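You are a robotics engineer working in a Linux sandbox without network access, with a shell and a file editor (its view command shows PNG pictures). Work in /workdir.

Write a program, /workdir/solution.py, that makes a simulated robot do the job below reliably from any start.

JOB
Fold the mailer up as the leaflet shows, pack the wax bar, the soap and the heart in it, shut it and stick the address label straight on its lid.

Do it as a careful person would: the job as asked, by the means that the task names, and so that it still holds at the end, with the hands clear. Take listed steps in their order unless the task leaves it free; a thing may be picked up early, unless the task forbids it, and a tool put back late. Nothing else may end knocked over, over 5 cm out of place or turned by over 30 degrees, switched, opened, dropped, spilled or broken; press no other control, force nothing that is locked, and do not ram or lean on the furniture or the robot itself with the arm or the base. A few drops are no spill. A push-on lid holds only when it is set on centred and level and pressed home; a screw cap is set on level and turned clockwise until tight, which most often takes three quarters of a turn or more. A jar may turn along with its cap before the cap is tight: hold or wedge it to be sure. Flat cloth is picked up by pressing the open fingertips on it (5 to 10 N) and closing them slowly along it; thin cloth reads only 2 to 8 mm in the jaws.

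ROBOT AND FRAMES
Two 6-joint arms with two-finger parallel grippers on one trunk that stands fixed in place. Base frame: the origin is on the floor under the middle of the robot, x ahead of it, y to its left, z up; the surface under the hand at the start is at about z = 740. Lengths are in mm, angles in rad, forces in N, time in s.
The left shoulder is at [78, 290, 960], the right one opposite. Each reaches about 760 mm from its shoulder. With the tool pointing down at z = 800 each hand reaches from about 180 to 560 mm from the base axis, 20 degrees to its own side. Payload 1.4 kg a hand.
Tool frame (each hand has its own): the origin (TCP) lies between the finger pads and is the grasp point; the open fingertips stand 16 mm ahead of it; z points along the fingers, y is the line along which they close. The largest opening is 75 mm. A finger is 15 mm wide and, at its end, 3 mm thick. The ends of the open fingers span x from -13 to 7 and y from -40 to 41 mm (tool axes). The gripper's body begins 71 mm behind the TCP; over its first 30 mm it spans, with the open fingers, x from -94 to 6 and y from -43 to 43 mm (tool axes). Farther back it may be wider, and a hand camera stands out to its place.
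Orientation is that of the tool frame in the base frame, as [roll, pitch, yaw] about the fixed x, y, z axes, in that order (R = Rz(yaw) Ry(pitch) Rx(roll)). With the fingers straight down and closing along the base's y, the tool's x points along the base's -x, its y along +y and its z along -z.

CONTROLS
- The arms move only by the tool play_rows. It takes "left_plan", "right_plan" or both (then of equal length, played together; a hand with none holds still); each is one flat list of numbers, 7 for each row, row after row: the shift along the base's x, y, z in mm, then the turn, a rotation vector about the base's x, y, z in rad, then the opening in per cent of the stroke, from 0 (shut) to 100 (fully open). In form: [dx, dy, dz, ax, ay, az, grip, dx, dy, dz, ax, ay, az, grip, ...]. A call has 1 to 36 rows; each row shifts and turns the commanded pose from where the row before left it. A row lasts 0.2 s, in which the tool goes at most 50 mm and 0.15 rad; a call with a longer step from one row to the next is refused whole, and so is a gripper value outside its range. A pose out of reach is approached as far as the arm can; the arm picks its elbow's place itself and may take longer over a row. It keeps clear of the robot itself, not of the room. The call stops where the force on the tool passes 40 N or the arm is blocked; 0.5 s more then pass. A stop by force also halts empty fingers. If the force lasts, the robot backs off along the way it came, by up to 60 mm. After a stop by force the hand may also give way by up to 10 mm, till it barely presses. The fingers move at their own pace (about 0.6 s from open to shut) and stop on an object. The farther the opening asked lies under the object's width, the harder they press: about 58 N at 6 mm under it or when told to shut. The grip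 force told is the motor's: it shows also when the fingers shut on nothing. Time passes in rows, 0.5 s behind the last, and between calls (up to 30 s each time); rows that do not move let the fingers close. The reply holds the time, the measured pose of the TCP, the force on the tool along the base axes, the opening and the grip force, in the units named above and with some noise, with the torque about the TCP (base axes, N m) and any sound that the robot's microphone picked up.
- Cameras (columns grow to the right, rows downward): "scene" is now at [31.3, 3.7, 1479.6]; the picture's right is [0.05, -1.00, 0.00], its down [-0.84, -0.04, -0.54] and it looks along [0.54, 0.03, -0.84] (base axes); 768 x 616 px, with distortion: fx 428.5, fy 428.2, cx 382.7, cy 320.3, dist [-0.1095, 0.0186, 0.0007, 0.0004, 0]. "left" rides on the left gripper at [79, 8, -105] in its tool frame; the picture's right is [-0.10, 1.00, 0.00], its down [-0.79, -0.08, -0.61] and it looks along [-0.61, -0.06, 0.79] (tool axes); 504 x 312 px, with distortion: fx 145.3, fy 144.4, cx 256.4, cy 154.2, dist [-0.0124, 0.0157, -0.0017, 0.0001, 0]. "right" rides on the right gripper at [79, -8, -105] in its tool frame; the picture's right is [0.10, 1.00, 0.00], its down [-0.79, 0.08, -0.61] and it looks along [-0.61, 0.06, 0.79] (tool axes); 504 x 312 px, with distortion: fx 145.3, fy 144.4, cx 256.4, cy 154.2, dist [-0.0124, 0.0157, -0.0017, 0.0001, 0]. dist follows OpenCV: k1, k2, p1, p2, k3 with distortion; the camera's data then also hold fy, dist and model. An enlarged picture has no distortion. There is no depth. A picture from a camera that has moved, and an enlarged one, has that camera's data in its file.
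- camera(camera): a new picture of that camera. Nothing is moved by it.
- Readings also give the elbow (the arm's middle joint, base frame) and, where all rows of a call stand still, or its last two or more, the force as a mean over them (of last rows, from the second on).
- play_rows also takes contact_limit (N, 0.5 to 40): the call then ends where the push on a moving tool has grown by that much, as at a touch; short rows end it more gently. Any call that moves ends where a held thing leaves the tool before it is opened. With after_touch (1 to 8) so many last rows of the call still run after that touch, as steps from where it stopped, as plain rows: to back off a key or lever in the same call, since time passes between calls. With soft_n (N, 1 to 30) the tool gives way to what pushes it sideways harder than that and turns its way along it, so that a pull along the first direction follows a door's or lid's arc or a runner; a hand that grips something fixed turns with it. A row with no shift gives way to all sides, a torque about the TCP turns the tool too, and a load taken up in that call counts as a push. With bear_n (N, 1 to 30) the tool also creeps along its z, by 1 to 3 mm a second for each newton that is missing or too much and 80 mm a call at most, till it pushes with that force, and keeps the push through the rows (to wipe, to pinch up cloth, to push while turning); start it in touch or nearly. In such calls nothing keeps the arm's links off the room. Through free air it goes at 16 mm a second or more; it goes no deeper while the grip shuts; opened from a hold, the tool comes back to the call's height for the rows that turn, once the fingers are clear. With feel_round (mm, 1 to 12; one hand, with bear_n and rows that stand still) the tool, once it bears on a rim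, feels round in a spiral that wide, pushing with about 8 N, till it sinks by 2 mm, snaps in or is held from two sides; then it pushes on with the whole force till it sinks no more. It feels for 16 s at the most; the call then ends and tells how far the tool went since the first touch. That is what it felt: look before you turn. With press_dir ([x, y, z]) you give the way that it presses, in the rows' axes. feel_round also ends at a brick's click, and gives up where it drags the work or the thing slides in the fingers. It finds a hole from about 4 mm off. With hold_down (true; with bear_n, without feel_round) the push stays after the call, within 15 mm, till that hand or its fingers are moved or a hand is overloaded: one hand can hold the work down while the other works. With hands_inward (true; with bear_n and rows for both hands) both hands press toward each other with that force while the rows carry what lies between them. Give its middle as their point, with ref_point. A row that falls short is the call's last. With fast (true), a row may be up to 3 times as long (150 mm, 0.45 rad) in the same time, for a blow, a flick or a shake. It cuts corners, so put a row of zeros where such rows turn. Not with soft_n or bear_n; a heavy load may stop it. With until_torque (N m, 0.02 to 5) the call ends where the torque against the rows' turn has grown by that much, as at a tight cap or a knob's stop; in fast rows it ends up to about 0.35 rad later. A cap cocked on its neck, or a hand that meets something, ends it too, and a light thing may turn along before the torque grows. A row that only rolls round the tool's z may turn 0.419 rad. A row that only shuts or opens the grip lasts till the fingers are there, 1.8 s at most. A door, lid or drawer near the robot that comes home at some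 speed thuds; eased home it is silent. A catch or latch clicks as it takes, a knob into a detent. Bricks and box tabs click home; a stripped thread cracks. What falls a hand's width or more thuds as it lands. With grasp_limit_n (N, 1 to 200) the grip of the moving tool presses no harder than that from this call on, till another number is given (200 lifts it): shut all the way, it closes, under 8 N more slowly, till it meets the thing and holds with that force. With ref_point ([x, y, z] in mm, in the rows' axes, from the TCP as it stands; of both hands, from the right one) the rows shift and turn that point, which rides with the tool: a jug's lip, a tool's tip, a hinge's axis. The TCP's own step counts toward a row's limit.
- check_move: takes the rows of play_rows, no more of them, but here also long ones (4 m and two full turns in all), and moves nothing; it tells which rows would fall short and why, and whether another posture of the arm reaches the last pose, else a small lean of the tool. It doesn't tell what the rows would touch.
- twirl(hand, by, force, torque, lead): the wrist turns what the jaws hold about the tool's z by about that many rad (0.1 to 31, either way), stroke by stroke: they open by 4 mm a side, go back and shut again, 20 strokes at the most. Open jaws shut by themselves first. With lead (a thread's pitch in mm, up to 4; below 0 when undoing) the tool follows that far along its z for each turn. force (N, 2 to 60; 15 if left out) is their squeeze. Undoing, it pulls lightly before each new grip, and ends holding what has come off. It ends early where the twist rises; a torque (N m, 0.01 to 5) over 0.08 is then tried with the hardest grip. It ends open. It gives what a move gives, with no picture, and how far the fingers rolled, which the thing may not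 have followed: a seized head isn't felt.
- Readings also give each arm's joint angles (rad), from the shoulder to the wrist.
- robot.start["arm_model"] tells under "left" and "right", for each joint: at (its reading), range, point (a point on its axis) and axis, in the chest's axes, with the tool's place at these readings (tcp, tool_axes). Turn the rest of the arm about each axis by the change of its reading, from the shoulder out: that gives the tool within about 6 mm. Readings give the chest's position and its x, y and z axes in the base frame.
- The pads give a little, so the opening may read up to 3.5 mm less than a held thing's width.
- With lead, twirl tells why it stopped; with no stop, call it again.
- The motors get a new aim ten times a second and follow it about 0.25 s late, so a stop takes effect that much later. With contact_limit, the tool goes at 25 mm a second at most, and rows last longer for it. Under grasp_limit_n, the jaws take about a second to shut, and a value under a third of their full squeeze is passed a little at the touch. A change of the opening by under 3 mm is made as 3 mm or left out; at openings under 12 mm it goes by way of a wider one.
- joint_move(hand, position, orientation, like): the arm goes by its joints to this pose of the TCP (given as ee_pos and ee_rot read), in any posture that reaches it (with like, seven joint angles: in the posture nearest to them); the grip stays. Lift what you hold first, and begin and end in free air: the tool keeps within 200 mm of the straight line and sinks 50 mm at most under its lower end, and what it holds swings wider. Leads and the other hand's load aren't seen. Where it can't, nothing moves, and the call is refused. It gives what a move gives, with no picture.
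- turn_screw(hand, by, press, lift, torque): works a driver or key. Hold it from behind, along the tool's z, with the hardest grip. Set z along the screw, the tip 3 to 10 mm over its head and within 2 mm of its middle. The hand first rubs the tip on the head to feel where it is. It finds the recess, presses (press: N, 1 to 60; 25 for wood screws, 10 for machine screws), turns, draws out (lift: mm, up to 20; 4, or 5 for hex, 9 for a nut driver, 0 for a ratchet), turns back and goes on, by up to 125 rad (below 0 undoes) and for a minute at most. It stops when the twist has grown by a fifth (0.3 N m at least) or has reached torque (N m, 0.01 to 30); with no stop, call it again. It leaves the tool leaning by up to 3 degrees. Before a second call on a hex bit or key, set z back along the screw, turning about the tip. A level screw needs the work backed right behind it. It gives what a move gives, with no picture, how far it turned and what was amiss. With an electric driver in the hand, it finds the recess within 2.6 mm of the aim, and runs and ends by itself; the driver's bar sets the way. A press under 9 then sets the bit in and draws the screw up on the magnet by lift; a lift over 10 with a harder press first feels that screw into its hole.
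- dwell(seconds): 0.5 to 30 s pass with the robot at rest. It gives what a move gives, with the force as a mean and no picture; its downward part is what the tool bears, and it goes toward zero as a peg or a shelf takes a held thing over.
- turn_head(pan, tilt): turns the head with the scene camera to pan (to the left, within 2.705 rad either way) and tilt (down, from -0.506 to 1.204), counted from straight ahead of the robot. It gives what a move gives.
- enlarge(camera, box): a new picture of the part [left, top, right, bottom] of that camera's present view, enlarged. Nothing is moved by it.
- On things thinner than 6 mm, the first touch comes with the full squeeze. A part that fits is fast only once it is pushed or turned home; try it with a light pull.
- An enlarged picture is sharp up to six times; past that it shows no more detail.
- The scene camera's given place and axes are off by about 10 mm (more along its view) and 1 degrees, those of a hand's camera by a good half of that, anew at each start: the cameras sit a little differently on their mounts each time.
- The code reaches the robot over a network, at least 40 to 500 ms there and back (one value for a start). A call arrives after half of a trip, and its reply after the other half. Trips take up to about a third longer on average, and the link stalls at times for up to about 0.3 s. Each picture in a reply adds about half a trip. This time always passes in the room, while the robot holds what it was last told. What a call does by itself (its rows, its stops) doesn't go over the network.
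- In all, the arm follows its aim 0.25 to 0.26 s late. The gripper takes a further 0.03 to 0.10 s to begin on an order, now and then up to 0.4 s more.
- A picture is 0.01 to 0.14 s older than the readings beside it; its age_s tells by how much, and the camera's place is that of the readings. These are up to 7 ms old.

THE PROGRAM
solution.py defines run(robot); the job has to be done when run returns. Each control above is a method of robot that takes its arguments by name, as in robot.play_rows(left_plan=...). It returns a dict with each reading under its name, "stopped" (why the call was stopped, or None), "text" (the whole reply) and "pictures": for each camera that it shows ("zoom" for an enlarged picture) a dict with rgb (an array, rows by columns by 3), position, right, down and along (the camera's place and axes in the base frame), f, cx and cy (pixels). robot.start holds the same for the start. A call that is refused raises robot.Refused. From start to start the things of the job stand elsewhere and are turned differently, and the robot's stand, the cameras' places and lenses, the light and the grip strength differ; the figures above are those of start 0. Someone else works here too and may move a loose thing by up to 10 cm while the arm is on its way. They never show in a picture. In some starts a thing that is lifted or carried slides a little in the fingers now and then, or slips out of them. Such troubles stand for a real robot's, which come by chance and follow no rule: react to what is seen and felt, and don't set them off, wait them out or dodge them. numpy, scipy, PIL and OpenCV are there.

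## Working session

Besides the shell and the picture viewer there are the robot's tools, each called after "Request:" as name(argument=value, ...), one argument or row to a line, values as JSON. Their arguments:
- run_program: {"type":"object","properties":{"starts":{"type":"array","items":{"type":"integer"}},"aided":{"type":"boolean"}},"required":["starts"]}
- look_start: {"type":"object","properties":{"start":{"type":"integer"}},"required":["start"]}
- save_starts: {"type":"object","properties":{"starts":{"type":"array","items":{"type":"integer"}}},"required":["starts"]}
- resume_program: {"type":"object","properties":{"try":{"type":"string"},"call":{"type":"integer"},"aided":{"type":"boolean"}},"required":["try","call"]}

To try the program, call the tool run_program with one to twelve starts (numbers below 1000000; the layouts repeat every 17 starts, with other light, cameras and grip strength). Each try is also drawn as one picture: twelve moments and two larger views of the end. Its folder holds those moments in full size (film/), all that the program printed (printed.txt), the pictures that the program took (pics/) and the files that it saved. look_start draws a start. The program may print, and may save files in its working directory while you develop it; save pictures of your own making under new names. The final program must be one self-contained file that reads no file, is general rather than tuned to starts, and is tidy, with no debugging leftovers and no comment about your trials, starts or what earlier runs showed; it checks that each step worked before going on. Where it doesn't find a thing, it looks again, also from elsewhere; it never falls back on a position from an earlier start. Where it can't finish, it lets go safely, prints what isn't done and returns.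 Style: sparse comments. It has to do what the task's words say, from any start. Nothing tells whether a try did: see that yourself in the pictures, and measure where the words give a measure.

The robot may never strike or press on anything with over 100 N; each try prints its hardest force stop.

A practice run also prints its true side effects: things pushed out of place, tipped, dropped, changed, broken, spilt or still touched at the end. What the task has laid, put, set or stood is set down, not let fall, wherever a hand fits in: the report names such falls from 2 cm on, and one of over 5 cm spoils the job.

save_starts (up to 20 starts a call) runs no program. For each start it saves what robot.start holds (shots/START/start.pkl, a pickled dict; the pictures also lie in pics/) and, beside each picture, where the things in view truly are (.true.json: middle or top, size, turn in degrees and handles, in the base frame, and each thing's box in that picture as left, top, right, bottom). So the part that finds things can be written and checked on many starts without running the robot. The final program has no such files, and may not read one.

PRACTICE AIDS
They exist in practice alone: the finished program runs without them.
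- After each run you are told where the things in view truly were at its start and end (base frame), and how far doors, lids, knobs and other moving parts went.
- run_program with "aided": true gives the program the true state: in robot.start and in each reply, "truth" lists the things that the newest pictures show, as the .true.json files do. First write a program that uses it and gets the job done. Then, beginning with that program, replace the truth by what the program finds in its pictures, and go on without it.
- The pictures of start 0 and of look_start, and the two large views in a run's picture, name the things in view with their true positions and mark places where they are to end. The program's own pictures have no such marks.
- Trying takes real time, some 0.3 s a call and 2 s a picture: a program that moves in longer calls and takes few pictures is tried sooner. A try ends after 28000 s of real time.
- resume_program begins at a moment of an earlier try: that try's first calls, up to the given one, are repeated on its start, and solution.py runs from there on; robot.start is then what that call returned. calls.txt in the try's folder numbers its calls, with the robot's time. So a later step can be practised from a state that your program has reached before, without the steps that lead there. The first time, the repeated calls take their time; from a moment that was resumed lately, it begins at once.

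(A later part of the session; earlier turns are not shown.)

```bash
cd /workdir; wc -l src/*.py dev/dev.py dev/full.py; cat dev/b.sh dev/full.py dev/dev.py; cat src/main.py
```

```text
   169 src/bench.py
    10 src/blank.py
    51 src/calib.py
   194 src/fold.py
   250 src/goods.py
   102 src/kin.py
   163 src/label.py
   229 src/main.py
   141 src/model.py
   266 src/rig.py
    82 src/shut.py
   124 src/slide.py
   146 src/track.py
   161 src/vis0.py
   124 dev/dev.py
     1 dev/full.py
  2213 total
#!/bin/bash
cd /workdir; cat $(cat dev/order.txt) dev/dev.py "$@" > solution.py; python3 -m py_compile solution.py
def run(robot): drive(robot)

import os, sys, time, pickle, traceback
np.set_printoptions(precision=1, suppress=True, linewidth=200)
LOG = open('log.txt', 'w')
def log(*a):
    print(*[round(float(v), 2) if isinstance(v, (float, np.floating)) else v for v in a], file=LOG, flush=True)

class Spy:
    def __init__(s, robot, n=0):
        s._r = robot; s.n = n; s.truth = robot.start.get('truth'); s.start = robot.start; s.Refused = robot.Refused; s.t = 0
    def __getattr__(s, k):
        f = getattr(s._r, k)
        def g(**kw):
            s.n += 1
            r = f(**kw)
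            if r.get('truth'): s.truth = r['truth']
            s.t = r.get('time_s', s.t)
            if r.get('stopped'): log('   STOP', s.n, r['stopped'][:150])
            if k != 'play_rows' and 'heard' in r['text']: log('   HEARD', s.n, k, [l for l in r['text'].split('\n') if 'heard' in l])
            if k == 'play_rows':
                for l in r['text'].split('\n'):
                    if not l.startswith(('time_s', 'left_', 'right_', 'chest', 'head pan', 'left joints', 'right joints', 'stopped', 'stops so far')): log('   TEXT', s.n, l[:170])
            return r
        return g

def _pack(o):
    if isinstance(o, Spy): return ('@robot',)
    if type(o) is globals().get(type(o).__name__) and type(o).__module__ == __name__ and hasattr(o, '__dict__'):
        return ('@obj', type(o).__name__, {k: _pack(v) for k, v in o.__dict__.items()})
    if isinstance(o, dict): return {k: _pack(v) for k, v in o.items() if k not in ('pictures',)}
    if isinstance(o, list): return [_pack(v) for v in o]
    return o
def _unpack(o, robot):
    if isinstance(o, tuple) and len(o) and isinstance(o[0], str) and o[0] == '@robot': return robot
    if isinstance(o, tuple) and len(o) and isinstance(o[0], str) and o[0] == '@obj':
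        x = object.__new__(globals()[o[1]]); x.__dict__.update({k: _unpack(v, robot) for k, v in o[2].items()}); return x
    if isinstance(o, dict): return {k: _unpack(v, robot) for k, v in o.items()}
    if isinstance(o, list): return [_unpack(v, robot) for v in o]
    return o
def checkpoint(name, state, spy):
    log('CHECKPOINT', name, 'call', spy.n, 't', spy.t, 'cpu', round(time.process_time()))
    pickle.dump((spy.n, _pack(state)), open(f'cp_{name}.pkl', 'wb'))
def restore(path, robot):
    n, st = pickle.load(open('/workdir/runs/' + path, 'rb')); spy = Spy(robot, n)
    return _unpack(st, spy), spy
_last = {}
def angles(spy):
    now = {t['name'].replace('mailer ', '').replace('left ', 'L').replace('right ', 'R').replace(' wall', '').replace(' ear', 'E').replace('wall ',''): round(t['now']) for t in spy.truth or [] if 'now' in t}
    now |= {'@': (*[round(c) for c in t['centre']], round(t['yaw']), t['tilt']) for t in spy.truth or [] if t['name'] == 'mailer'}
    out = ' '.join(f'{k}={v}' for k, v in now.items() if (v != _last.get(k) if k == '@' else abs(v - _last.get(k, 0)) > 1))
    _last.update({k: v for k, v in now.items() if k == '@' or abs(v - _last.get(k, 0)) > 1})
    return [out]
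def show(rig, tag, B=None, hands=HANDS):
    Bi = inv(B) if B is not None else np.eye(4)
    log(rig.robot.n, tag, *[f"{h[0].upper()}{apply(Bi, rig.tip(h))} e{Bi[:3,:3]@(rig.tip(h)-rig.way[h].t[:3,3])} f{Bi[:3,:3]@rig.force(h)} g{rig.width(h)}" for h in hands])
def brief(m):
    return f"[{m.place[0,3]:.1f} {m.place[1,3]:.1f} {yaw_of(m.place):.1f}] "+' '.join(f"{k.replace('left ','L').replace('right ','R').replace(' ear','E')}={v:.1f}" for k,v in m.angle.items() if abs(v)>0.05)
_k = [0]
def snap(rig, p, rad=200, tag=''):
    v = rig.close_up(np.asarray(p, float), rad); log(rig.robot.n, '  snap', _k[0], tag, *angles(rig.robot)); cv2.imwrite(f's{_k[0]:02d}.jpg', v.rgb[..., ::-1]); _k[0] += 1
    return v
def hsnap(rig, h, box=None):
    v = rig.hand_view(h, box); log(rig.robot.n, '  hsnap', _k[0], *angles(rig.robot)); cv2.imwrite(f's{_k[0]:02d}.jpg', v.rgb[..., ::-1]); _k[0] += 1
    return v
def overlay(view, m, hidden=None):
    im = view.rgb.copy()
    e = Edges(view, m, PANELS, np.zeros((view.h, view.w), np.float32) if hidden is None else hidden)
    if hidden is not None: im[hidden > .5] //= 2
    for p, ev in zip(e.uv, e.evidence()): cv2.circle(im, tuple(np.int32(p * 8)), 12, (255, 255, 0) if ev > .5 else (255, 0, 255), -1, cv2.LINE_AA, 3)
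    return im
def keep(im):
    cv2.imwrite(f's{_k[0]:02d}.jpg', im[..., ::-1]); _k[0] += 1
def S(b, tag, p=(0, 20, 50), rad=230):
    show(b.rig, tag, b.mailer.place); snap(b.rig, apply(b.mailer.place, p), rad)
def recentre(b):
    rig=b.rig; d=np.append(np.mean([a.x[6:8] for a in rig.arm.values()],0),0)
    for h,a in rig.arm.items(): a.x[6:9]-=d; rig.way[h]=Way(shifted(rig.way[h].t,-d),rig.way[h].gap,rig.way[h].force)
    rig.scene.pose=shifted(rig.scene.pose,-d); rig.scene_fix=inv(rig.scene.given)@rig.scene.pose; b.mailer.place=shifted(b.mailer.place,-d)
def P(b,tag):
    out=[]
    for p in ((0,70,50),(0,-62,40),(95*b.side,0,60)): b.rig.close_up(apply(b.mailer.place,p),25); out+=angles(b.rig.robot)
    show(b.rig,tag+' '+' '.join(out),b.mailer.place)
DEEP=False
def Q(b,tag,p=None,hands=None):
    b.rig.close_up(apply(b.mailer.place,(92*b.side,0,50) if p is None else p),25)
    show(b.rig,tag+' '+angles(b.rig.robot)[0],b.mailer.place,hands or [b.worker])
def resync(b):
    rig=b.rig; rig.reply=rig.robot.start; rig.clicked=False
    for h in HANDS:
        t=rig.sent[h]; off=np.linalg.norm(rig.reading(h)[:3,3]-t[:3,3])
        rig.ask('joint_move',hand=h,position=[float(v) for v in t[:3,3]],orientation=[float(v) for v in Rotation.from_matrix(t[:3,:3]).as_euler('xyz')])
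        log('resync',h,off,np.linalg.norm(rig.reading(h)[:3,3]-t[:3,3]))
    b.look()
def LS(b,place,tag,hand=True):
    snap(b.rig,b.rig.tip(R)+(20,0,0),110); show(b.rig,tag+' '+str([(t['centre'],t['yaw'],t['tilt'],t['foot_top_z']) for t in b.rig.robot.truth or [] if t['name']=='address label']),place,[R])
    if hand: hsnap(b.rig,R,[150,90,360,220])
def parked(b):
    rig=b.rig; rig.reply=rig.robot.start
    for h in HANDS: rig.rest(h,0)
    resync(b)
SHUT={'lid':91,'tuck':88,'back':90,'front':90,'left wing':89,'right wing':89}
def drive(robot, cp=None, first=0, last=13, prep=None):
    if cp: 
        (b,),robot=restore(cp,robot); b.tries=0
        if prep: prep(b)
        else: resync(b)
    else:
        EXTRA[0]=12*(int(robot.start['left_ee_pos'][0]*10)%3==0); log('EXTRA',EXTRA[0])
        robot=Spy(robot); b=survey(Rig(robot)); checkpoint('survey',[b],robot)
    for i,(name,*step) in list(enumerate(STEPS))[first:last+1]:
        try:
            log('====',i,name); carry_out(b,*step); checkpoint(str(i),[b],robot)
        except Exception as e:
            log('FAILED',traceback.format_exc()[-700:])
            break
def V(b,tag,pic=True):
    if pic: snap(b.rig,apply(b.mailer.place,(0,0,110)),150); hsnap(b.rig,b.worker,[130,40,380,195])
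    else: b.rig.close_up(apply(b.mailer.place,(0,-40,110)),60)
    show(b.rig,tag+' '+angles(b.rig.robot)[0],b.mailer.place,[b.worker])

EXTRA=[0]; _low={}
def low_room(rig,h,t):
    q,room=rig.arm[h].joints(t)
    if room<0.06 and room<_low.get((rig.robot.n,h),1)-0.03: _low[rig.robot.n,h]=room; log('  LOWROOM',rig.robot.n+1,h,room,np.degrees(q).round())


def survey(rig):
    """Finds the table and the blank, and fits the cameras and the arms to it."""
    rig.travel({h: Way(PARK[h], 0) for h in HANDS})
    rig.look_at(vec(450, 0, TABLE))
    for _ in range(3):
        blank = find_flat_blank([rig.scene_view()], OUTLINE)[0]
        view = rig.close_up(apply(blank, (0, 60, 0)), 340)
        if locate_camera(view, blank, OUTLINE, (30, 20, 12, 8, 5, 3, 3)) is None:
            continue
        rig.scene_fix = inv(view.given) @ view.pose
        if all(calibrate_arm(rig, h, blank) for h in HANDS) and lies_at(see_flat(rig), blank, 3):
            break
    else:
        raise Failed("the flat mailer is not to be made out")
    shift = -np.append(np.mean([arm.x[6:8] for arm in rig.arm.values()], 0), 0)
    for hand, arm in rig.arm.items():
        arm.x[6:9] += shift
        rig.way[hand] = Way(shifted(rig.way[hand].t, shift), 0)
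    rig.scene.pose = shifted(rig.scene.pose, shift)
    rig.scene_fix = inv(rig.scene.given) @ rig.scene.pose
    edge = find_table_edge(rig.scene); log('survey', edge, find_left_edge(rig.scene, edge), shift, brief(Mailer(blank)))
    return Bench(rig, Mailer(shifted(blank, shift)), edge, find_left_edge(rig.scene, edge))


TRIES = 4
PACKING = level(417, 45, -60)
FRONT, BACK, LID = ("front", 70, 100), ("back", 55, 100), ("lid", -12, 14)


def back_wall(b):
    if b.mailer.angle["back"] < 10:
        b.mailer = slide_flat(b.rig, see_flat(b.rig), level(max(390, b.edge + 140), -10, 0), b.edge)
    raise_back(b, 156 + 3 * b.tries)
    b.park()
    angle = b.look(("back", 0, 90), ("left back ear+right back ear", -24, 2))
    expect(angle["back"] > 83.5 - 0.5 * b.tries, "the back wall doesn't stay up")


def front_wall(b):
    raise_front(b)
    b.park()
    expect(b.look(("front", 0, 120), BACK)["front"] > 68, "the front wall doesn't stay up")


def hold_at(b, place, x, press=8, lean=-40):
    if b.parked(b.holder):
        hold_front(b, x, lean)
    move_to(b, place, press)


def move_to(b, place, press=8):
    b.carry(b.holder, place)
    b.rig.move({b.holder: Way(force=-press * Z)})


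def release(b):
    b.leave(b.holder, 30, 40, gap=36)
    b.park(b.holder)


def ears(b, hand, place):
    b.turn_to(hand)
    hold_at(b, place, -58)
    b.look(FRONT, BACK)
    fold_ears(b)
    b.park(hand)
    release(b)
    angle = b.look(FRONT, BACK, ("front ear", 0, 140), ("back ear", -20, 140))
    expect(min(angle[b.name("front ear")], angle[b.name("back ear")]) > 82, "an ear doesn't stay in")


def side_wall(b, hand, raised_at, rolled_at):
    b.turn_to(hand)
    outer, rolled = b.name("outer"), ("outer+top+inner", 40, 90)
    if b.mailer.angle[outer] < 30:
        hold_at(b, raised_at, -20)
        if b.look(FRONT, BACK)["back"] < 84:
            stand_back(b)
        raise_side(b)
        b.park(hand)
        move_to(b, rolled_at, 10)
        b.mailer = b.mailer.bent({b.name("top"): 49, b.name("inner"): 4})
        expect(b.look(("outer", 0, 90), BACK)[outer] > 30, "the outer wall doesn't stay up")
    else:
        hold_at(b, rolled_at, -20, 10)
        b.look(FRONT, BACK)
    for _ in range(3):
        b.rig.clicked = False
        if b.mailer.angle["back"] < 84:
            stand_back(b)
        roll_side(b)
        b.park(hand)
        b.mailer = b.mailer.bent({b.name("front ear"): 90, b.name("back ear"): 90})
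        if b.look(rolled, BACK)[outer] > 75:
            break
    release(b)
    expect(b.look(FRONT)[outer] > 75, "the inner wall doesn't stay rolled in")
    seat_side(b)
    b.park(hand)
    expect(b.look(rolled, FRONT, BACK)[outer] > 84, "the tabs don't hold")


def tuck(b):
    b.turn_to(R)
    hold_at(b, level(435, 95, -90), -45, 10, -46)
    b.look(("lid", -10, 10))
    fold_tuck(b)
    b.park(R)
    expect(b.look(LID, ("tuck", 0, 56))["tuck"] > 25, "the tuck doesn't stay folded")
    b.mailer = b.mailer.bent({"tuck": 48})


def wing(b, hand, place):
    b.turn_to(hand)
    hold_at(b, place, -45, 10, -46)
    b.look(LID)
    fold_wing(b, 158 + 5 * b.tries)
    b.park(hand)
    if hand == L:
        b.carry(b.holder, PACKING)
    release(b)
    expect(b.look(LID, ("wing", 0, 110))[b.name("wing")] > 82, "the wing doesn't stay folded")


def bring_back(b):
    b.turn_to(L)
    if not lies_at(b.mailer, PACKING, 28):
        hold_at(b, PACKING, -45, 8, -46)
        release(b)
        b.look()


def pack(b):
    """Sets the wax bar and the soap down side by side, parts them and sets the heart between them, or else on them."""
    parted = drawn = 0
    for _ in range(12):
        inside = packed(b)
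        left = [n for n in GOODS if n not in inside]
        astray = [x for n, x in inside.items() if abs(x) + GRASPS[n][0][3] / 2 > 80]
        if not left and (not astray or drawn == 2):
            return
        bring_back(b)
        if not left:
            draw_in(b, astray[0])
            drawn += 1
        elif left[0] != "heart":
            pack_good(b, left[0], {"wax bar": -35, "soap": 33}[left[0]], see_goods(b, left))
        else:
            low, high = inside["wax bar"] + 20.5, inside["soap"] - 23.5
            if high - low < 52 and parted < 2:
                make_room(b, (low + high) / 2, 47 + 6 * parted + EXTRA[0])
                parted += 1
            else:
                pack_good(b, "heart", (low + high) / 2, see_goods(b, left), THICK if high - low < 48 else 7)
        b.look()
    raise Failed("the goods don't stay in the mailer")


def shut(b):
    expect(b.mailer.angle["lid"] < 25, "the lid has sprung back half way")
    bring_back(b)
    down = shut_lid(b)
    b.go(L, b.way((110, 0, 190), (45, 0, 0), gap=62))
    from_side = b.rig.hand_view(L, [130, 30, 380, 185])
    hidden = arm_mask(from_side, shapes_now(b.rig))
    b.park()
    b.mailer = b.mailer.bent({"lid": 90.5, "tuck": 89})
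    b.look()
    lid = scan_crease(from_side, hidden, b.mailer, ["lid"], (0, 90), ["tuck"]).angle["lid"]; log('lid', lid); keep(overlay(from_side, b.mailer, hidden))
    if lid < 75 or not down:
        b.mailer = b.mailer.bent({"lid": lid})
        raise Failed("the lid doesn't stay shut")


def label(b):
    stick_label(b, take_label(b))


STEPS = (("moving the goods aside", clear_goods),
         ("raising the back wall", back_wall),
         ("raising the front wall", front_wall),
         ("folding the right ears", ears, R, level(400, 45, -90)),
         ("folding the left ears", ears, L, level(385, 0, -90)),
         ("rolling the left wall", side_wall, L, level(400, 0, -90), level(400, 0, -90)),
         ("rolling the right wall", side_wall, R, level(400, 150, -90), level(400, 60, -90)),
         ("folding the tuck", tuck),
         ("folding the right wing", wing, R, level(390, 50, -90)),
         ("folding the left wing", wing, L, level(380, -45, -90)),
         ("packing the goods", pack),
         ("shutting the lid", shut),
         ("sticking the label on", label),
         ("checking the label", check_label))


def let_go(b):
    rig = b.rig
    if rig.way[L].gap == 0 and rig.width(L) > 35 and b.mailer.angle["left wing"] > 60:
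        set_down(b, shifted(rig.way[L].t, (TABLE + 8 - rig.tip(L)[2]) * Z), rig.width(L))
    for hand in (b.worker, b.holder):
        if not b.parked(hand):
            b.leave(hand, 30, 40, gap=min(rig.width(hand) + 20, 75))
            b.park(hand)


def carry_out(b, step, *arguments):
    """Does a step. Where it fails, the hands let go, and it is begun again from what is seen then."""
    for b.tries in range(TRIES):
        try:
            if b.tries:
                b.look()
            return step(b, *arguments)
        except (Failed, b.rig.robot.Refused) as failure:
            print("Trouble:", failure); log('RETRY', failure)
            let_go(b)
    raise Failed("it failed again and again")


def run(robot):
    todo = list(STEPS)
    try:
        b = survey(Rig(robot))
        while todo:
            carry_out(b, *todo[0][1:])
            todo.pop(0)
        print("The mailer is folded, packed, shut and labelled.")
    except (Failed, robot.Refused) as failure:
        print(f"Stopped, as {failure}. Not done:", ", ".join(name for name, *_ in todo))
```

```bash
cd /workdir; cat src/kin.py src/vis0.py src/blank.py src/rig.py
```

```text
import itertools
import math
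import re

import cv2
import numpy as np
from scipy import ndimage, optimize, spatial
from scipy.spatial.transform import Rotation

L, R = "left", "right"
HANDS = (L, R)
SIDE = {L: 1.0, R: -1.0}
OTHER = {L: R, R: L}
X, Y, Z = np.eye(3)
DOWN = np.diag([-1.0, 1.0, -1.0])


def vec(*a):
    return np.array(a, float)


def unit(v):
    return np.asarray(v, float) / np.linalg.norm(v)


def rot(v):
    return cv2.Rodrigues(np.asarray(v, float))[0]


def rotvec(m):
    return Rotation.from_matrix(m).as_rotvec()


def turn(axis, deg):
    return rot(np.asarray(axis, float) * math.radians(deg))


def pose(p, r=None):
    t = np.eye(4)
    t[:3, 3] = p
    if r is not None:
        t[:3, :3] = r
    return t


def inv(t):
    return pose(-t[:3, :3].T @ t[:3, 3], t[:3, :3].T)


def apply(t, p):
    return np.asarray(p, float) @ t[:3, :3].T + t[:3, 3]


def nudge(v):
    return pose(v[:3], rot(v[3:6]))


def wrap(deg):
    return (deg + 180.0) % 360.0 - 180.0


Q_REF = vec(0, 0, math.pi / 2, math.pi / 2, math.pi / 2, 0)
Q_MIN = vec(-2.583, -1.535, 0.035, -1.535, 0.035, -2.059)
Q_MAX = vec(3.019, 2.059, 3.054, 1.535, 3.106, 2.059)


def chain(hand, q):
    """Tool pose, joint points and joint axes for the six joint angles."""
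    s = SIDE[hand]
    y = 300.0 * s
    points = vec((60, y, 919), (80, y, 960), (80, y, 1224), (325, y, 1284), (325, y, 1210), (325, y, 1174.7))
    axes = vec(-s * Z, Y, Y, Y, s * X, s * Z)
    t = np.eye(4)
    for j in range(6):
        r = rot(axes[j] * (q[j] - Q_REF[j]))
        step = pose(points[j] - r @ points[j], r)
        points[j], axes[j] = apply(t, points[j]), t[:3, :3] @ axes[j]
        t = t @ step
    return t @ pose((281, y, 1043.7), DOWN), points, axes


def solve_arm(hand, t):
    """Joint angles for a tool pose, and the least distance to a joint limit (below 0: out of reach)."""
    s = SIDE[hand]
    w = apply(t, (-44, 0, -166.3)) - vec(60, 300 * s, 960)
    az = math.atan2(w[1], w[0])
    r = rot(-az * Z) @ t[:3, :3]
    side = math.asin(np.clip(r[1, 2], -1, 1))
    pitch = math.atan2(-r[0, 2], -r[2, 2])
    m = (rot(pitch * Y) @ rot(side * X)).T @ r @ DOWN
    roll = math.atan2(m[1, 0], m[0, 0])
    u = math.hypot(w[0], w[1]) - 20 + 74 * math.sin(pitch)
    v = w[2] + 74 * math.cos(pitch)
    a, b, d = 264.0, math.hypot(245, 60), math.hypot(u, v)
    c = (a * a + b * b - d * d) / (2 * a * b)
    inner = math.acos(np.clip(c, -1, 1))
    q2 = math.atan2(u, v) - math.asin(np.clip(b * math.sin(inner) / d, -1, 1))
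    q3 = math.pi / 2 + math.pi / 2 + math.atan2(60, 245) - inner
    q4 = math.pi / 2 + pitch - q2 - (q3 - math.pi / 2)
    q = vec(-s * az, q2, q3, q4, math.pi / 2 + s * side, s * roll)
    room = min((q - Q_MIN).min(), (Q_MAX - q).min(), (a + b - d) / 100)
    return q, room


TABLE = 740.0
CARD = 2.7


class View:
    """A picture with its camera's lens and pose."""

    def __init__(self, pic):
        self.rgb = np.ascontiguousarray(pic["rgb"])
        self.h, self.w = self.rgb.shape[:2]
        self.f = vec(pic["f"], pic.get("fy", pic["f"]))
        self.c = vec(pic["cx"], pic["cy"])
        self.dist = np.asarray(pic.get("dist", np.zeros(5)), float)
        axes = np.array([pic["right"], pic["down"], pic["along"]], float).T
        self.given = pose(pic["position"], Rotation.from_matrix(axes).as_matrix())
        self.pose = self.given
        r, g, b = np.moveaxis(self.rgb.astype(np.float32), -1, 0)
        self.tint = (g + b) / 2 - r
        self.hue = self.tint / (r + g + b + 30)
        self.teal = (self.tint > 0.17 * (g + r) + 4) & (g > 0.8 * b)
        self.wood = (r - b > 0.17 * (r + b) + 6) & (g > 0.6 * r) & (r > 45)

    def project(self, points, at=None):
        v = apply(inv(self.pose if at is None else at), points)
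        n = v[..., :2] / np.maximum(v[..., 2:], 1.0)
        x, y = n[..., 0], n[..., 1]
        k1, k2, p1, p2, _ = self.dist
        r2 = np.minimum(x * x + y * y, 6.0)
        k = 1 + k1 * r2 + k2 * r2 * r2
        bent = np.stack([x * k + 2 * p1 * x * y + p2 * (r2 + 2 * x * x), y * k + p1 * (r2 + 2 * y * y) + 2 * p2 * x * y], -1)
        return np.where(v[..., 2:] > 5, bent * self.f + self.c, -1e4)

    def rays(self, uv):
        k = vec((self.f[0], 0, self.c[0]), (0, self.f[1], self.c[1]), (0, 0, 1))
        n = cv2.undistortPoints(np.asarray(uv, float).reshape(-1, 1, 2), k, self.dist)[:, 0]
        return np.column_stack([n, np.ones(len(n))]) @ self.pose[:3, :3].T

    def on_level(self, uv, z):
        d = self.rays(uv)
        return self.pose[:3, 3] + d * ((z - self.pose[2, 3]) / d[:, 2:])

    def sample(self, image, uv, outside=0.0):
        uv = np.asarray(uv, np.float32)
        flat = uv.reshape(-1, 2)
        n = len(flat)
        flat = np.concatenate([flat, np.zeros((-n % 512, 2), np.float32)]).reshape(-1, 512, 2)
        out = cv2.remap(np.asarray(image, np.float32), flat, None, cv2.INTER_LINEAR, borderValue=(outside,) * 4)
        return out.reshape(-1, *image.shape[2:])[:n].reshape(*uv.shape[:-1], *image.shape[2:])

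    def inside(self, uv, margin=2):
        return ((uv >= margin) & (uv <= vec(self.w, self.h) - 1 - margin)).all(-1)


def level(x, y, yaw, z=TABLE):
    return pose((x, y, z), turn(Z, yaw))


def yaw_of(t):
    return math.degrees(math.atan2(t[1, 0], t[0, 0]))


def along_polygon(poly, spacing, margin=2.0, closed=True):
    """Points along a polygon's sides with each side's direction."""
    points, tangents = [], []
    for a, b in zip(poly, np.roll(poly, -1, 0) if closed else poly[1:]):
        length = np.linalg.norm(b - a)
        if length > 2 * margin + 1:
            n = max(1, int((length - 2 * margin) / spacing))
            for s in margin + (np.arange(n) + 0.5) * (length - 2 * margin) / n:
                points.append(a + (b - a) * s / length)
                tangents.append((b - a) / length)
    return np.array(points), np.array(tangents)


def flat_outline(half):
    return np.concatenate([half, half[::-1] * (-1, 1)])


def find_flat_blank(views, outline):
    """Coarse pose of the flat blank from its colour, with the share of it that fits."""
    cell = 4.0
    xs, ys = np.meshgrid(np.arange(-120, 1100, cell), np.arange(-800, 800, cell), indexing="ij")
    grid = np.stack([xs, ys, 0 * xs + TABLE + CARD], -1)
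    vote = np.zeros(xs.shape, np.float32)
    for v in views:
        vote += v.sample(v.teal.astype(np.float32) - v.wood, v.project(grid))
    vote = np.clip(vote, -1, 1)
    best, k = (-1e9,), 80
    for yaw in range(0, 360, 3):
        shape = np.zeros((2 * k + 1, 2 * k + 1), np.uint8)
        p = outline @ turn(Z, yaw)[:2, :2].T / cell + k
        cv2.fillPoly(shape, [np.int32(p[:, ::-1] * 16)], 1, shift=4)
        score = cv2.matchTemplate(vote, shape.astype(np.float32), cv2.TM_CCORR) / shape.sum()
        i, j = np.unravel_index(score.argmax(), score.shape)
        best = max(best, (score[i, j], xs[i + k, 0], ys[0, j + k], yaw))
    return level(*best[1:]), best[0]


def find_edges(view, points, outward, reach):
    """Where the card's colour ends near each point, looking outward: pixels, normals and which were found."""
    uv = view.project(points)
    side = view.project(points + np.cross(Z, outward)) - uv
    normal = side[:, ::-1] * (1, -1) / (np.linalg.norm(side, axis=1, keepdims=True) + 1e-9)
    normal *= np.sign(((view.project(points + outward) - uv) * normal).sum(1, keepdims=True))
    s = np.arange(-reach - 3, reach + 3.01, 0.5)
    line = uv[:, None] + s[None, :, None] * normal[:, None]
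    tint = ndimage.gaussian_filter1d(view.sample(view.tint, line), 1.2, axis=1)
    teal, wood = view.sample(view.teal, line), view.sample(view.wood, line)
    drop = tint[:, :-2] - tint[:, 2:]
    k = 6 + (drop[:, 5:-5] * (1 - 0.3 * np.abs(s[6:-6]) / reach)).argmax(1)
    i = np.arange(len(k))
    a, b, c = drop[i, k - 2], drop[i, k - 1], drop[i, k]
    offset = s[k] + 0.5 * np.clip(0.5 * (a - c) / np.minimum(a - 2 * b + c, -1e-6), -1, 1)
    beyond = np.minimum(k[:, None] + np.arange(3, 12), len(s) - 1)
    ok = (teal[i, k - 5] > 0.5) & (wood[i[:, None], beyond].max(1) > 0.5) & (b > 4)
    ok &= view.inside(line[i, k - 6]) & view.inside(line[i, k + 6])
    return uv + offset[:, None] * normal, normal, ok


def outline_points(outline, spacing=5.0):
    p, t = along_polygon(outline, spacing)
    return np.column_stack([p, np.full(len(p), CARD)]), np.column_stack([t[:, 1], -t[:, 0], np.zeros(len(p))])


def locate_camera(view, blank, outline, reaches=(25, 18, 12, 8, 5, 3, 2)):
    """Moves the view's pose until the flat blank's outline fits; gives the edges that were used."""
    points, outward = outline_points(outline)
    points, outward = apply(blank, points), outward @ blank[:3, :3].T
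    start, x = view.pose, np.zeros(6)
    scale = vec(1, 1, 1, 0.01, 0.01, 0.01)
    for reach in reaches:
        uv, normal, ok = find_edges(view, points, outward, reach)
        if ok.sum() < 20:
            view.pose = start
            return None

        def error(x):
            e = ((view.project(points[ok], start @ nudge(x * scale)) - uv[ok]) * normal[ok]).sum(1)
            return np.concatenate([e, x * reach * 0.01])

        fit = optimize.least_squares(error, x, loss="cauchy", f_scale=reach / 5, max_nfev=15)
        x = fit.x
        view.pose = start @ nudge(x * scale)
    good = np.flatnonzero(ok)[np.abs(fit.fun[:-6]) < 1.0]
    return good, uv[good], normal[good], float(np.median(np.abs(fit.fun[:-6])))


def locate_flat(view, blank, outline, reaches=(20, 12, 6, 3, 3)):
    points, outward = outline_points(outline)
    for reach in reaches:
        uv, normal, ok = find_edges(view, apply(blank, points), outward @ blank[:3, :3].T, reach)
        if ok.sum() < 20:
            return None

        def error(x):
            return ((view.project(apply(blank @ level(*x, 0), points[ok])) - uv[ok]) * normal[ok]).sum(1)

        blank = blank @ level(*optimize.least_squares(error, np.zeros(3), loss="cauchy", f_scale=reach / 5, max_nfev=15).x, 0)
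    return blank


# Half of the flat mailer in its own frame: x to its right, y toward the lid, origin in the middle of the floor.
HALF = vec((10, -121.3), (95, -121.3), (95, -119.5), (124, -117.5), (149.5, -104), (149.5, -66), (146.5, -63),
           (96, -63), (96, -59), (105, -60.1), (161.3, -60.1), (161.3, -56), (229, -53), (229, 53), (161.3, 56),
           (161.3, 60.1), (105, 60.1), (96, 59), (96, 63), (146.5, 63), (149.5, 66), (149.5, 104), (124, 117.5),
           (95, 119.5), (95, 122), (88, 124), (97, 126.6), (106.5, 131), (115, 138), (123, 146), (132.2, 158.6),
           (141, 173.8), (141, 211), (87.5, 230), (87.5, 237), (82.5, 237), (82.2, 272), (80.2, 281), (75, 288),
           (68, 292), (59, 293.5))
OUTLINE = flat_outline(HALF)


# Hand poses are those of the fingertips' end, 16 mm ahead of the TCP.
TIP = pose((0, 0, 16.0))
DEG = math.pi / 180
PARK = {h: pose((240, 450 * SIDE[h], 960), turn(Z, 35 * SIDE[h]) @ DOWN) for h in HANDS}


class Failed(Exception):
    pass


def expect(good, otherwise):
    if not good:
        raise Failed(otherwise)


def frame(z, y):
    z = unit(z)
    y = unit(y - z * np.dot(y, z))
    return np.column_stack([np.cross(y, z), y, z])


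def blend(a, b, s):
    return pose(a[:3, 3] * (1 - s) + b[:3, 3] * s, rot(rotvec(b[:3, :3] @ a[:3, :3].T) * s) @ a[:3, :3])


def shifted(t, d):
    return pose(t[:3, 3] + d, t[:3, :3])


class Arm:
    """One arm's true kinematics: joint offsets, sag, the base's and the camera's mounting."""

    SPREAD = vec(1, 2, 2, 5, 2, 1.5, 25, 6, 10, 1, 1, 1, 5, 5, 5, 0.7, 0.7, 0.7, 0.1, 0.1, 0.3, 0.5)
    EXPECTED = np.concatenate([np.zeros(18), (0.03, -0.05, 0.5, 1.0)])

    def __init__(self, hand):
        self.hand = hand
        self.x = self.EXPECTED.copy()
        self.mount = None
        self.shots = []
        self.tip_ray = None

    def load(self, q):
        t, p, a = chain(self.hand, q)
        masses = ((1.2, (p[1] + p[2]) / 2), (1.0, (p[2] + p[3]) / 2), (0.45, p[4]), (0.4, p[5]), (0.7, apply(t, (-40, 0, -90))))
        m, c = vec(*[m for m, _ in masses]), vec(*[c for _, c in masses])
        return vec(*[9.81e-3 * np.cross(m[j - 1:] @ (c[j - 1:] - p[j]), -Z) @ a[j] for j in range(1, 5)])

    def base(self, x):
        foot = pose((60, 300 * SIDE[self.hand], 919))
        return foot @ nudge(np.concatenate([x[6:9], x[9:12] * DEG])) @ inv(foot)

    def slack(self, x, load):
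        return (x[:6] + np.concatenate([[0], x[18:22] * load, [0]])) * DEG

    def tip(self, q, x=None, load=None):
        x = self.x if x is None else x
        return self.base(x) @ chain(self.hand, q + self.slack(x, self.load(q) if load is None else load))[0] @ TIP

    def lens(self, x=None):
        x = self.x if x is None else x
        return self.mount @ nudge(np.concatenate([x[12:15], x[15:18] * DEG]))

    def joints(self, t):
        """Joint readings that put the fingertips at t, and the room left to the joints' limits."""
        q, room = solve_arm(self.hand, inv(self.base(self.x)) @ t @ inv(TIP))
        q = q - self.slack(self.x, self.load(q))
        return q, min(room + 0.1 if room > -0.1 and q[2] > 0.25 else room, (q - Q_MIN).min(), (Q_MAX - q).min())

    def lever(self, q):
        """Joint torques in N m for each newton that the fingertips exert."""
        t, p, a = chain(self.hand, q)
        return np.cross(a, (t @ TIP)[:3, 3] - p) / 1000

    def fit(self):
        def error(x):
            lens, out = self.lens(x), [0.5 * (x - self.EXPECTED) / self.SPREAD]
            for q, load, seen, _ in self.shots:
                t, s = self.tip(q, x, load), seen @ inv(lens)
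                out += [t[:3, 3] - s[:3, 3], cv2.Rodrigues(t[:3, :3] @ s[:3, :3].T)[0].ravel() * 3 / DEG]
            if self.tip_ray is not None:
                v = apply(inv(lens), (5.5, 0, 0))
                out.append((v[:2] - self.tip_ray * v[2]) * (3, 1))
            return np.concatenate(out)

        fit = optimize.least_squares(error, self.x, loss="soft_l1", x_scale=self.SPREAD, max_nfev=12)
        self.x = fit.x
        return np.linalg.norm(fit.fun[22:22 + 6 * len(self.shots)].reshape(-1, 6), axis=1)


class Way:
    """A point on a hand's path: the fingertips' pose, the gap of the jaws and the force to exert."""

    def __init__(self, t=None, gap=None, force=(0, 0, 0)):
        self.t, self.gap, self.force = t, gap, np.asarray(force, float)

    def after(self, last):
        return Way(last.t if self.t is None else self.t, last.gap if self.gap is None else self.gap, self.force)


class Rig:
    """Moves both hands to true poses and takes pictures whose cameras are placed truly."""

    GAIN = vec(80, 80, 80, 10, 10, 10)
    FLEX = vec(0, 0.03, 0.03, 0.7, 0.9, 0.9) * DEG
    STICTION = vec(0.2, 0.3, 0.3, 0.22, 0.2, 0.2) * DEG

    def __init__(self, robot):
        self.robot = robot
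        self.reply = robot.start
        self.arm = {h: Arm(h) for h in HANDS}
        self.way, self.sent, self.aim, self.lead = {}, {}, {}, {}
        self.scene_fix = np.eye(4)
        self.scene = None
        self.clicked = False
        for h in HANDS:
            self.rest(h, self.width(h))
            self.arm[h].mount = inv(self.reading(h) @ TIP) @ View(robot.start["pictures"][h]).given

    def rest(self, hand, gap):
        self.way[hand], self.sent[hand] = Way(self.at(hand), gap), self.reading(hand)
        self.aim[hand], self.lead[hand] = self.joints(hand), np.zeros(6)

    def reading(self, hand):
        return pose(self.reply[hand + "_ee_pos"], Rotation.from_euler("xyz", self.reply[hand + "_ee_rot"]).as_matrix())

    def joints(self, hand):
        return solve_arm(hand, self.reading(hand))[0]

    def at(self, hand):
        q = self.joints(hand)
        return self.arm[hand].tip(q - self.FLEX * self.GAIN * (self.aim.get(hand, q) - q))

    def tip(self, hand):
        return self.at(hand)[:3, 3]

    def width(self, hand):
        return self.reply[hand + "_grip_width"]

    def force(self, hand):
        """What the fingertips exert, from how far the joints trail their aim."""
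        q = self.joints(hand)
        return np.linalg.lstsq(self.arm[hand].lever(q) / self.GAIN[:, None], self.aim[hand] - q, rcond=None)[0]

    def legs(self, paths):
        paths = {h: p if isinstance(p, list) else [p] for h, p in paths.items() if p is not None}
        here = {h: self.way[h] for h in paths}
        for i in range(max(map(len, paths.values()))):
            ways = {h: p[min(i, len(p) - 1)] for h, p in paths.items()}
            there = {h: (w if isinstance(w, Way) else Way(w)).after(here[h]) for h, w in ways.items()}
            yield here, there
            here = there

    def move(self, paths, step=30.0, **options):
        """Goes straight from point to point of each hand's path, by step mm a row. Tells whether it got to the end."""
        rows = []
        for here, there in self.legs(paths):
            n = max(max(np.linalg.norm(b.t[:3, 3] - here[h].t[:3, 3]) / step, np.linalg.norm(b.force - here[h].force) / 3,
                        np.linalg.norm(rotvec(b.t[:3, :3] @ here[h].t[:3, :3].T)) / min(0.13, 0.03 + 0.007 * step))
                    for h, b in there.items())
            n = max(1, math.ceil(n - 1e-6))
            for s in np.arange(1, n + 1) / n:
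                rows.append({h: Way(blend(here[h].t, b.t, s), here[h].gap * (1 - s) + b.gap * s, here[h].force * (1 - s) + b.force * s)
                             for h, b in there.items()})
        return self.play(rows, **options)

    def travel(self, paths, **options):
        """Goes through free air from point to point by the joints, so that every pose on the way can be reached."""
        rows = []
        for here, there in self.legs(paths):
            ends = {h: [np.clip(self.arm[h].joints(w[h].t)[0], Q_MIN + 0.02, Q_MAX - 0.02) for w in (here, there)] for h in here}
            n = math.ceil(max(np.abs((b - a) / (0.09, 0.1, 0.1, 0.12, 0.12, 0.13)).max() for a, b in ends.values()) + 1e-6)
            for s in np.arange(1, n + 1) / n:
                rows.append({h: Way(self.arm[h].tip(a + (b - a) * s), there[h].gap) for h, (a, b) in ends.items()})
        return self.play(rows, **options)

    def play(self, rows, holding=False, **options):
        """Plays the rows. Card that yields in the jaws is told as a loss too: that ends the rows only when holding."""
        hands, steps = list(rows[0]), []
        sent, aim, lead = dict(self.sent), dict(self.aim), dict(self.lead)
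        for number, row in enumerate(rows):
            last, d = dict(sent), {}
            for h, way in row.items():
                q = self.arm[h].joints(way.t)[0]; low_room(self, h, way.t)
                q = q + self.arm[h].lever(q) @ way.force * (1 / self.GAIN + self.FLEX)
                q = np.clip(q, Q_MIN + 0.015, Q_MAX - 0.015)
                aim[h], lead[h] = q, np.clip(lead[h] + 2 * (q - aim[h]), -self.STICTION, self.STICTION)
                sent[h] = chain(h, q + lead[h])[0]
                d[h] = np.concatenate([sent[h][:3, 3] - last[h][:3, 3], rotvec(sent[h][:3, :3] @ last[h][:3, :3].T)])
            n = math.ceil(max(max(np.linalg.norm(v[:3]) / 49, np.linalg.norm(v[3:]) / 0.147, 1e-3) for v in d.values()))
            steps += [(number, {h: (d[h] / n, row[h], blend(last[h], sent[h], (k + 1) / n), aim[h], lead[h]) for h in hands}) for k in range(n)]
        for i in range(0, len(steps), 36):
            numbers, part = zip(*steps[i:i + 36])
            plans = {h + "_plan": [float(v) for s in part for v in (*s[h][0], np.clip(s[h][1].gap / 0.75, 0, 100))] for h in hands}
            self.ask("play_rows", **plans, **options)
            for h in hands:
                _, self.way[h], self.sent[h], self.aim[h], self.lead[h] = part[-1][h]
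            stopped = self.reply["stopped"] or ""
            if stopped or "out of reach" in self.reply["text"]:
                # A stop also takes the push from the hand that has no rows.
                pushing = {h: w for h, w in self.way.items() if stopped and h not in hands and w.force.any()}
                for h in HANDS if stopped else hands:
                    self.rest(h, self.way[h].gap)
                if pushing:
                    self.move(pushing)
                at = re.search(r"in row (\d+)", stopped)
                if holding or not at or "left the tool" not in stopped:
                    return False
                return self.play(rows[numbers[min(int(at[1]), len(numbers)) - 1] + 1:] or rows[-1:], len(rows) == 1, **options)
        return True

    def settle(self, hand, target, within=1.0, axes=np.eye(3), tries=3):
        """Shifts the aim until the fingertips are at the target along the given axes."""
        for _ in range(tries):
            miss = (target - self.tip(hand)) @ axes.T @ axes
            if np.linalg.norm(miss) < within:
                break
            way = self.way[hand]
            self.move({hand: Way(shifted(way.t, 0.8 * miss), force=way.force)})

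    def catch_up(self, hand):
        """Rows are relative: where a hand in free air is far from its aim, sends it there by its joints."""
        aim = self.sent[hand]
        if np.linalg.norm(self.reading(hand)[:3, 3] - aim[:3, 3]) > 11:
            log('CATCH UP', hand, self.reading(hand)[:3, 3] - aim[:3, 3])
            self.ask("joint_move", hand=hand, position=aim[:3, 3].tolist(), orientation=Rotation.from_matrix(aim[:3, :3]).as_euler("xyz").tolist())

    def ask(self, control, **arguments):
        reply = getattr(self.robot, control)(**arguments)
        self.clicked |= "click" in reply["text"]
        if "left_ee_pos" in reply:
            self.reply = reply
        return reply

    def grip(self, hand, gap, **options):
        self.move({hand: Way(gap=gap, force=self.way[hand].force)}, **options)

    def scene_view(self):
        self.scene = View(self.ask("camera", camera="scene")["pictures"]["scene"])
        self.scene.pose = self.scene.given @ self.scene_fix
        return self.scene

    def close_up(self, point, radius):
        s = self.scene
        uv = s.project(point)
        half = radius * s.f[0] / np.linalg.norm(point - s.pose[:3, 3]) * vec(1, s.h / s.w)
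        box = np.clip(np.concatenate([uv - half, uv + half]), 0, (s.w, s.h, s.w, s.h))
        view = View(self.ask("enlarge", camera="scene", box=[int(v) for v in box])["pictures"]["zoom"])
        view.pose = s.pose
        return view

    def hand_view(self, hand, box=None):
        if box is None:
            view = View(self.ask("camera", camera=hand)["pictures"][hand])
        else:
            view = View(self.ask("enlarge", camera=hand, box=box)["pictures"]["zoom"])
        view.pose = self.at(hand) @ self.arm[hand].lens()
        return view

    def look_at(self, point):
        d = point - vec(30, 0, 1480)
        pan, tilt = math.atan2(d[1], d[0]), math.atan2(-d[2], math.hypot(d[0], d[1]))
        self.ask("turn_head", pan=pan, tilt=min(tilt, 1.2))
        return self.scene_view()
```

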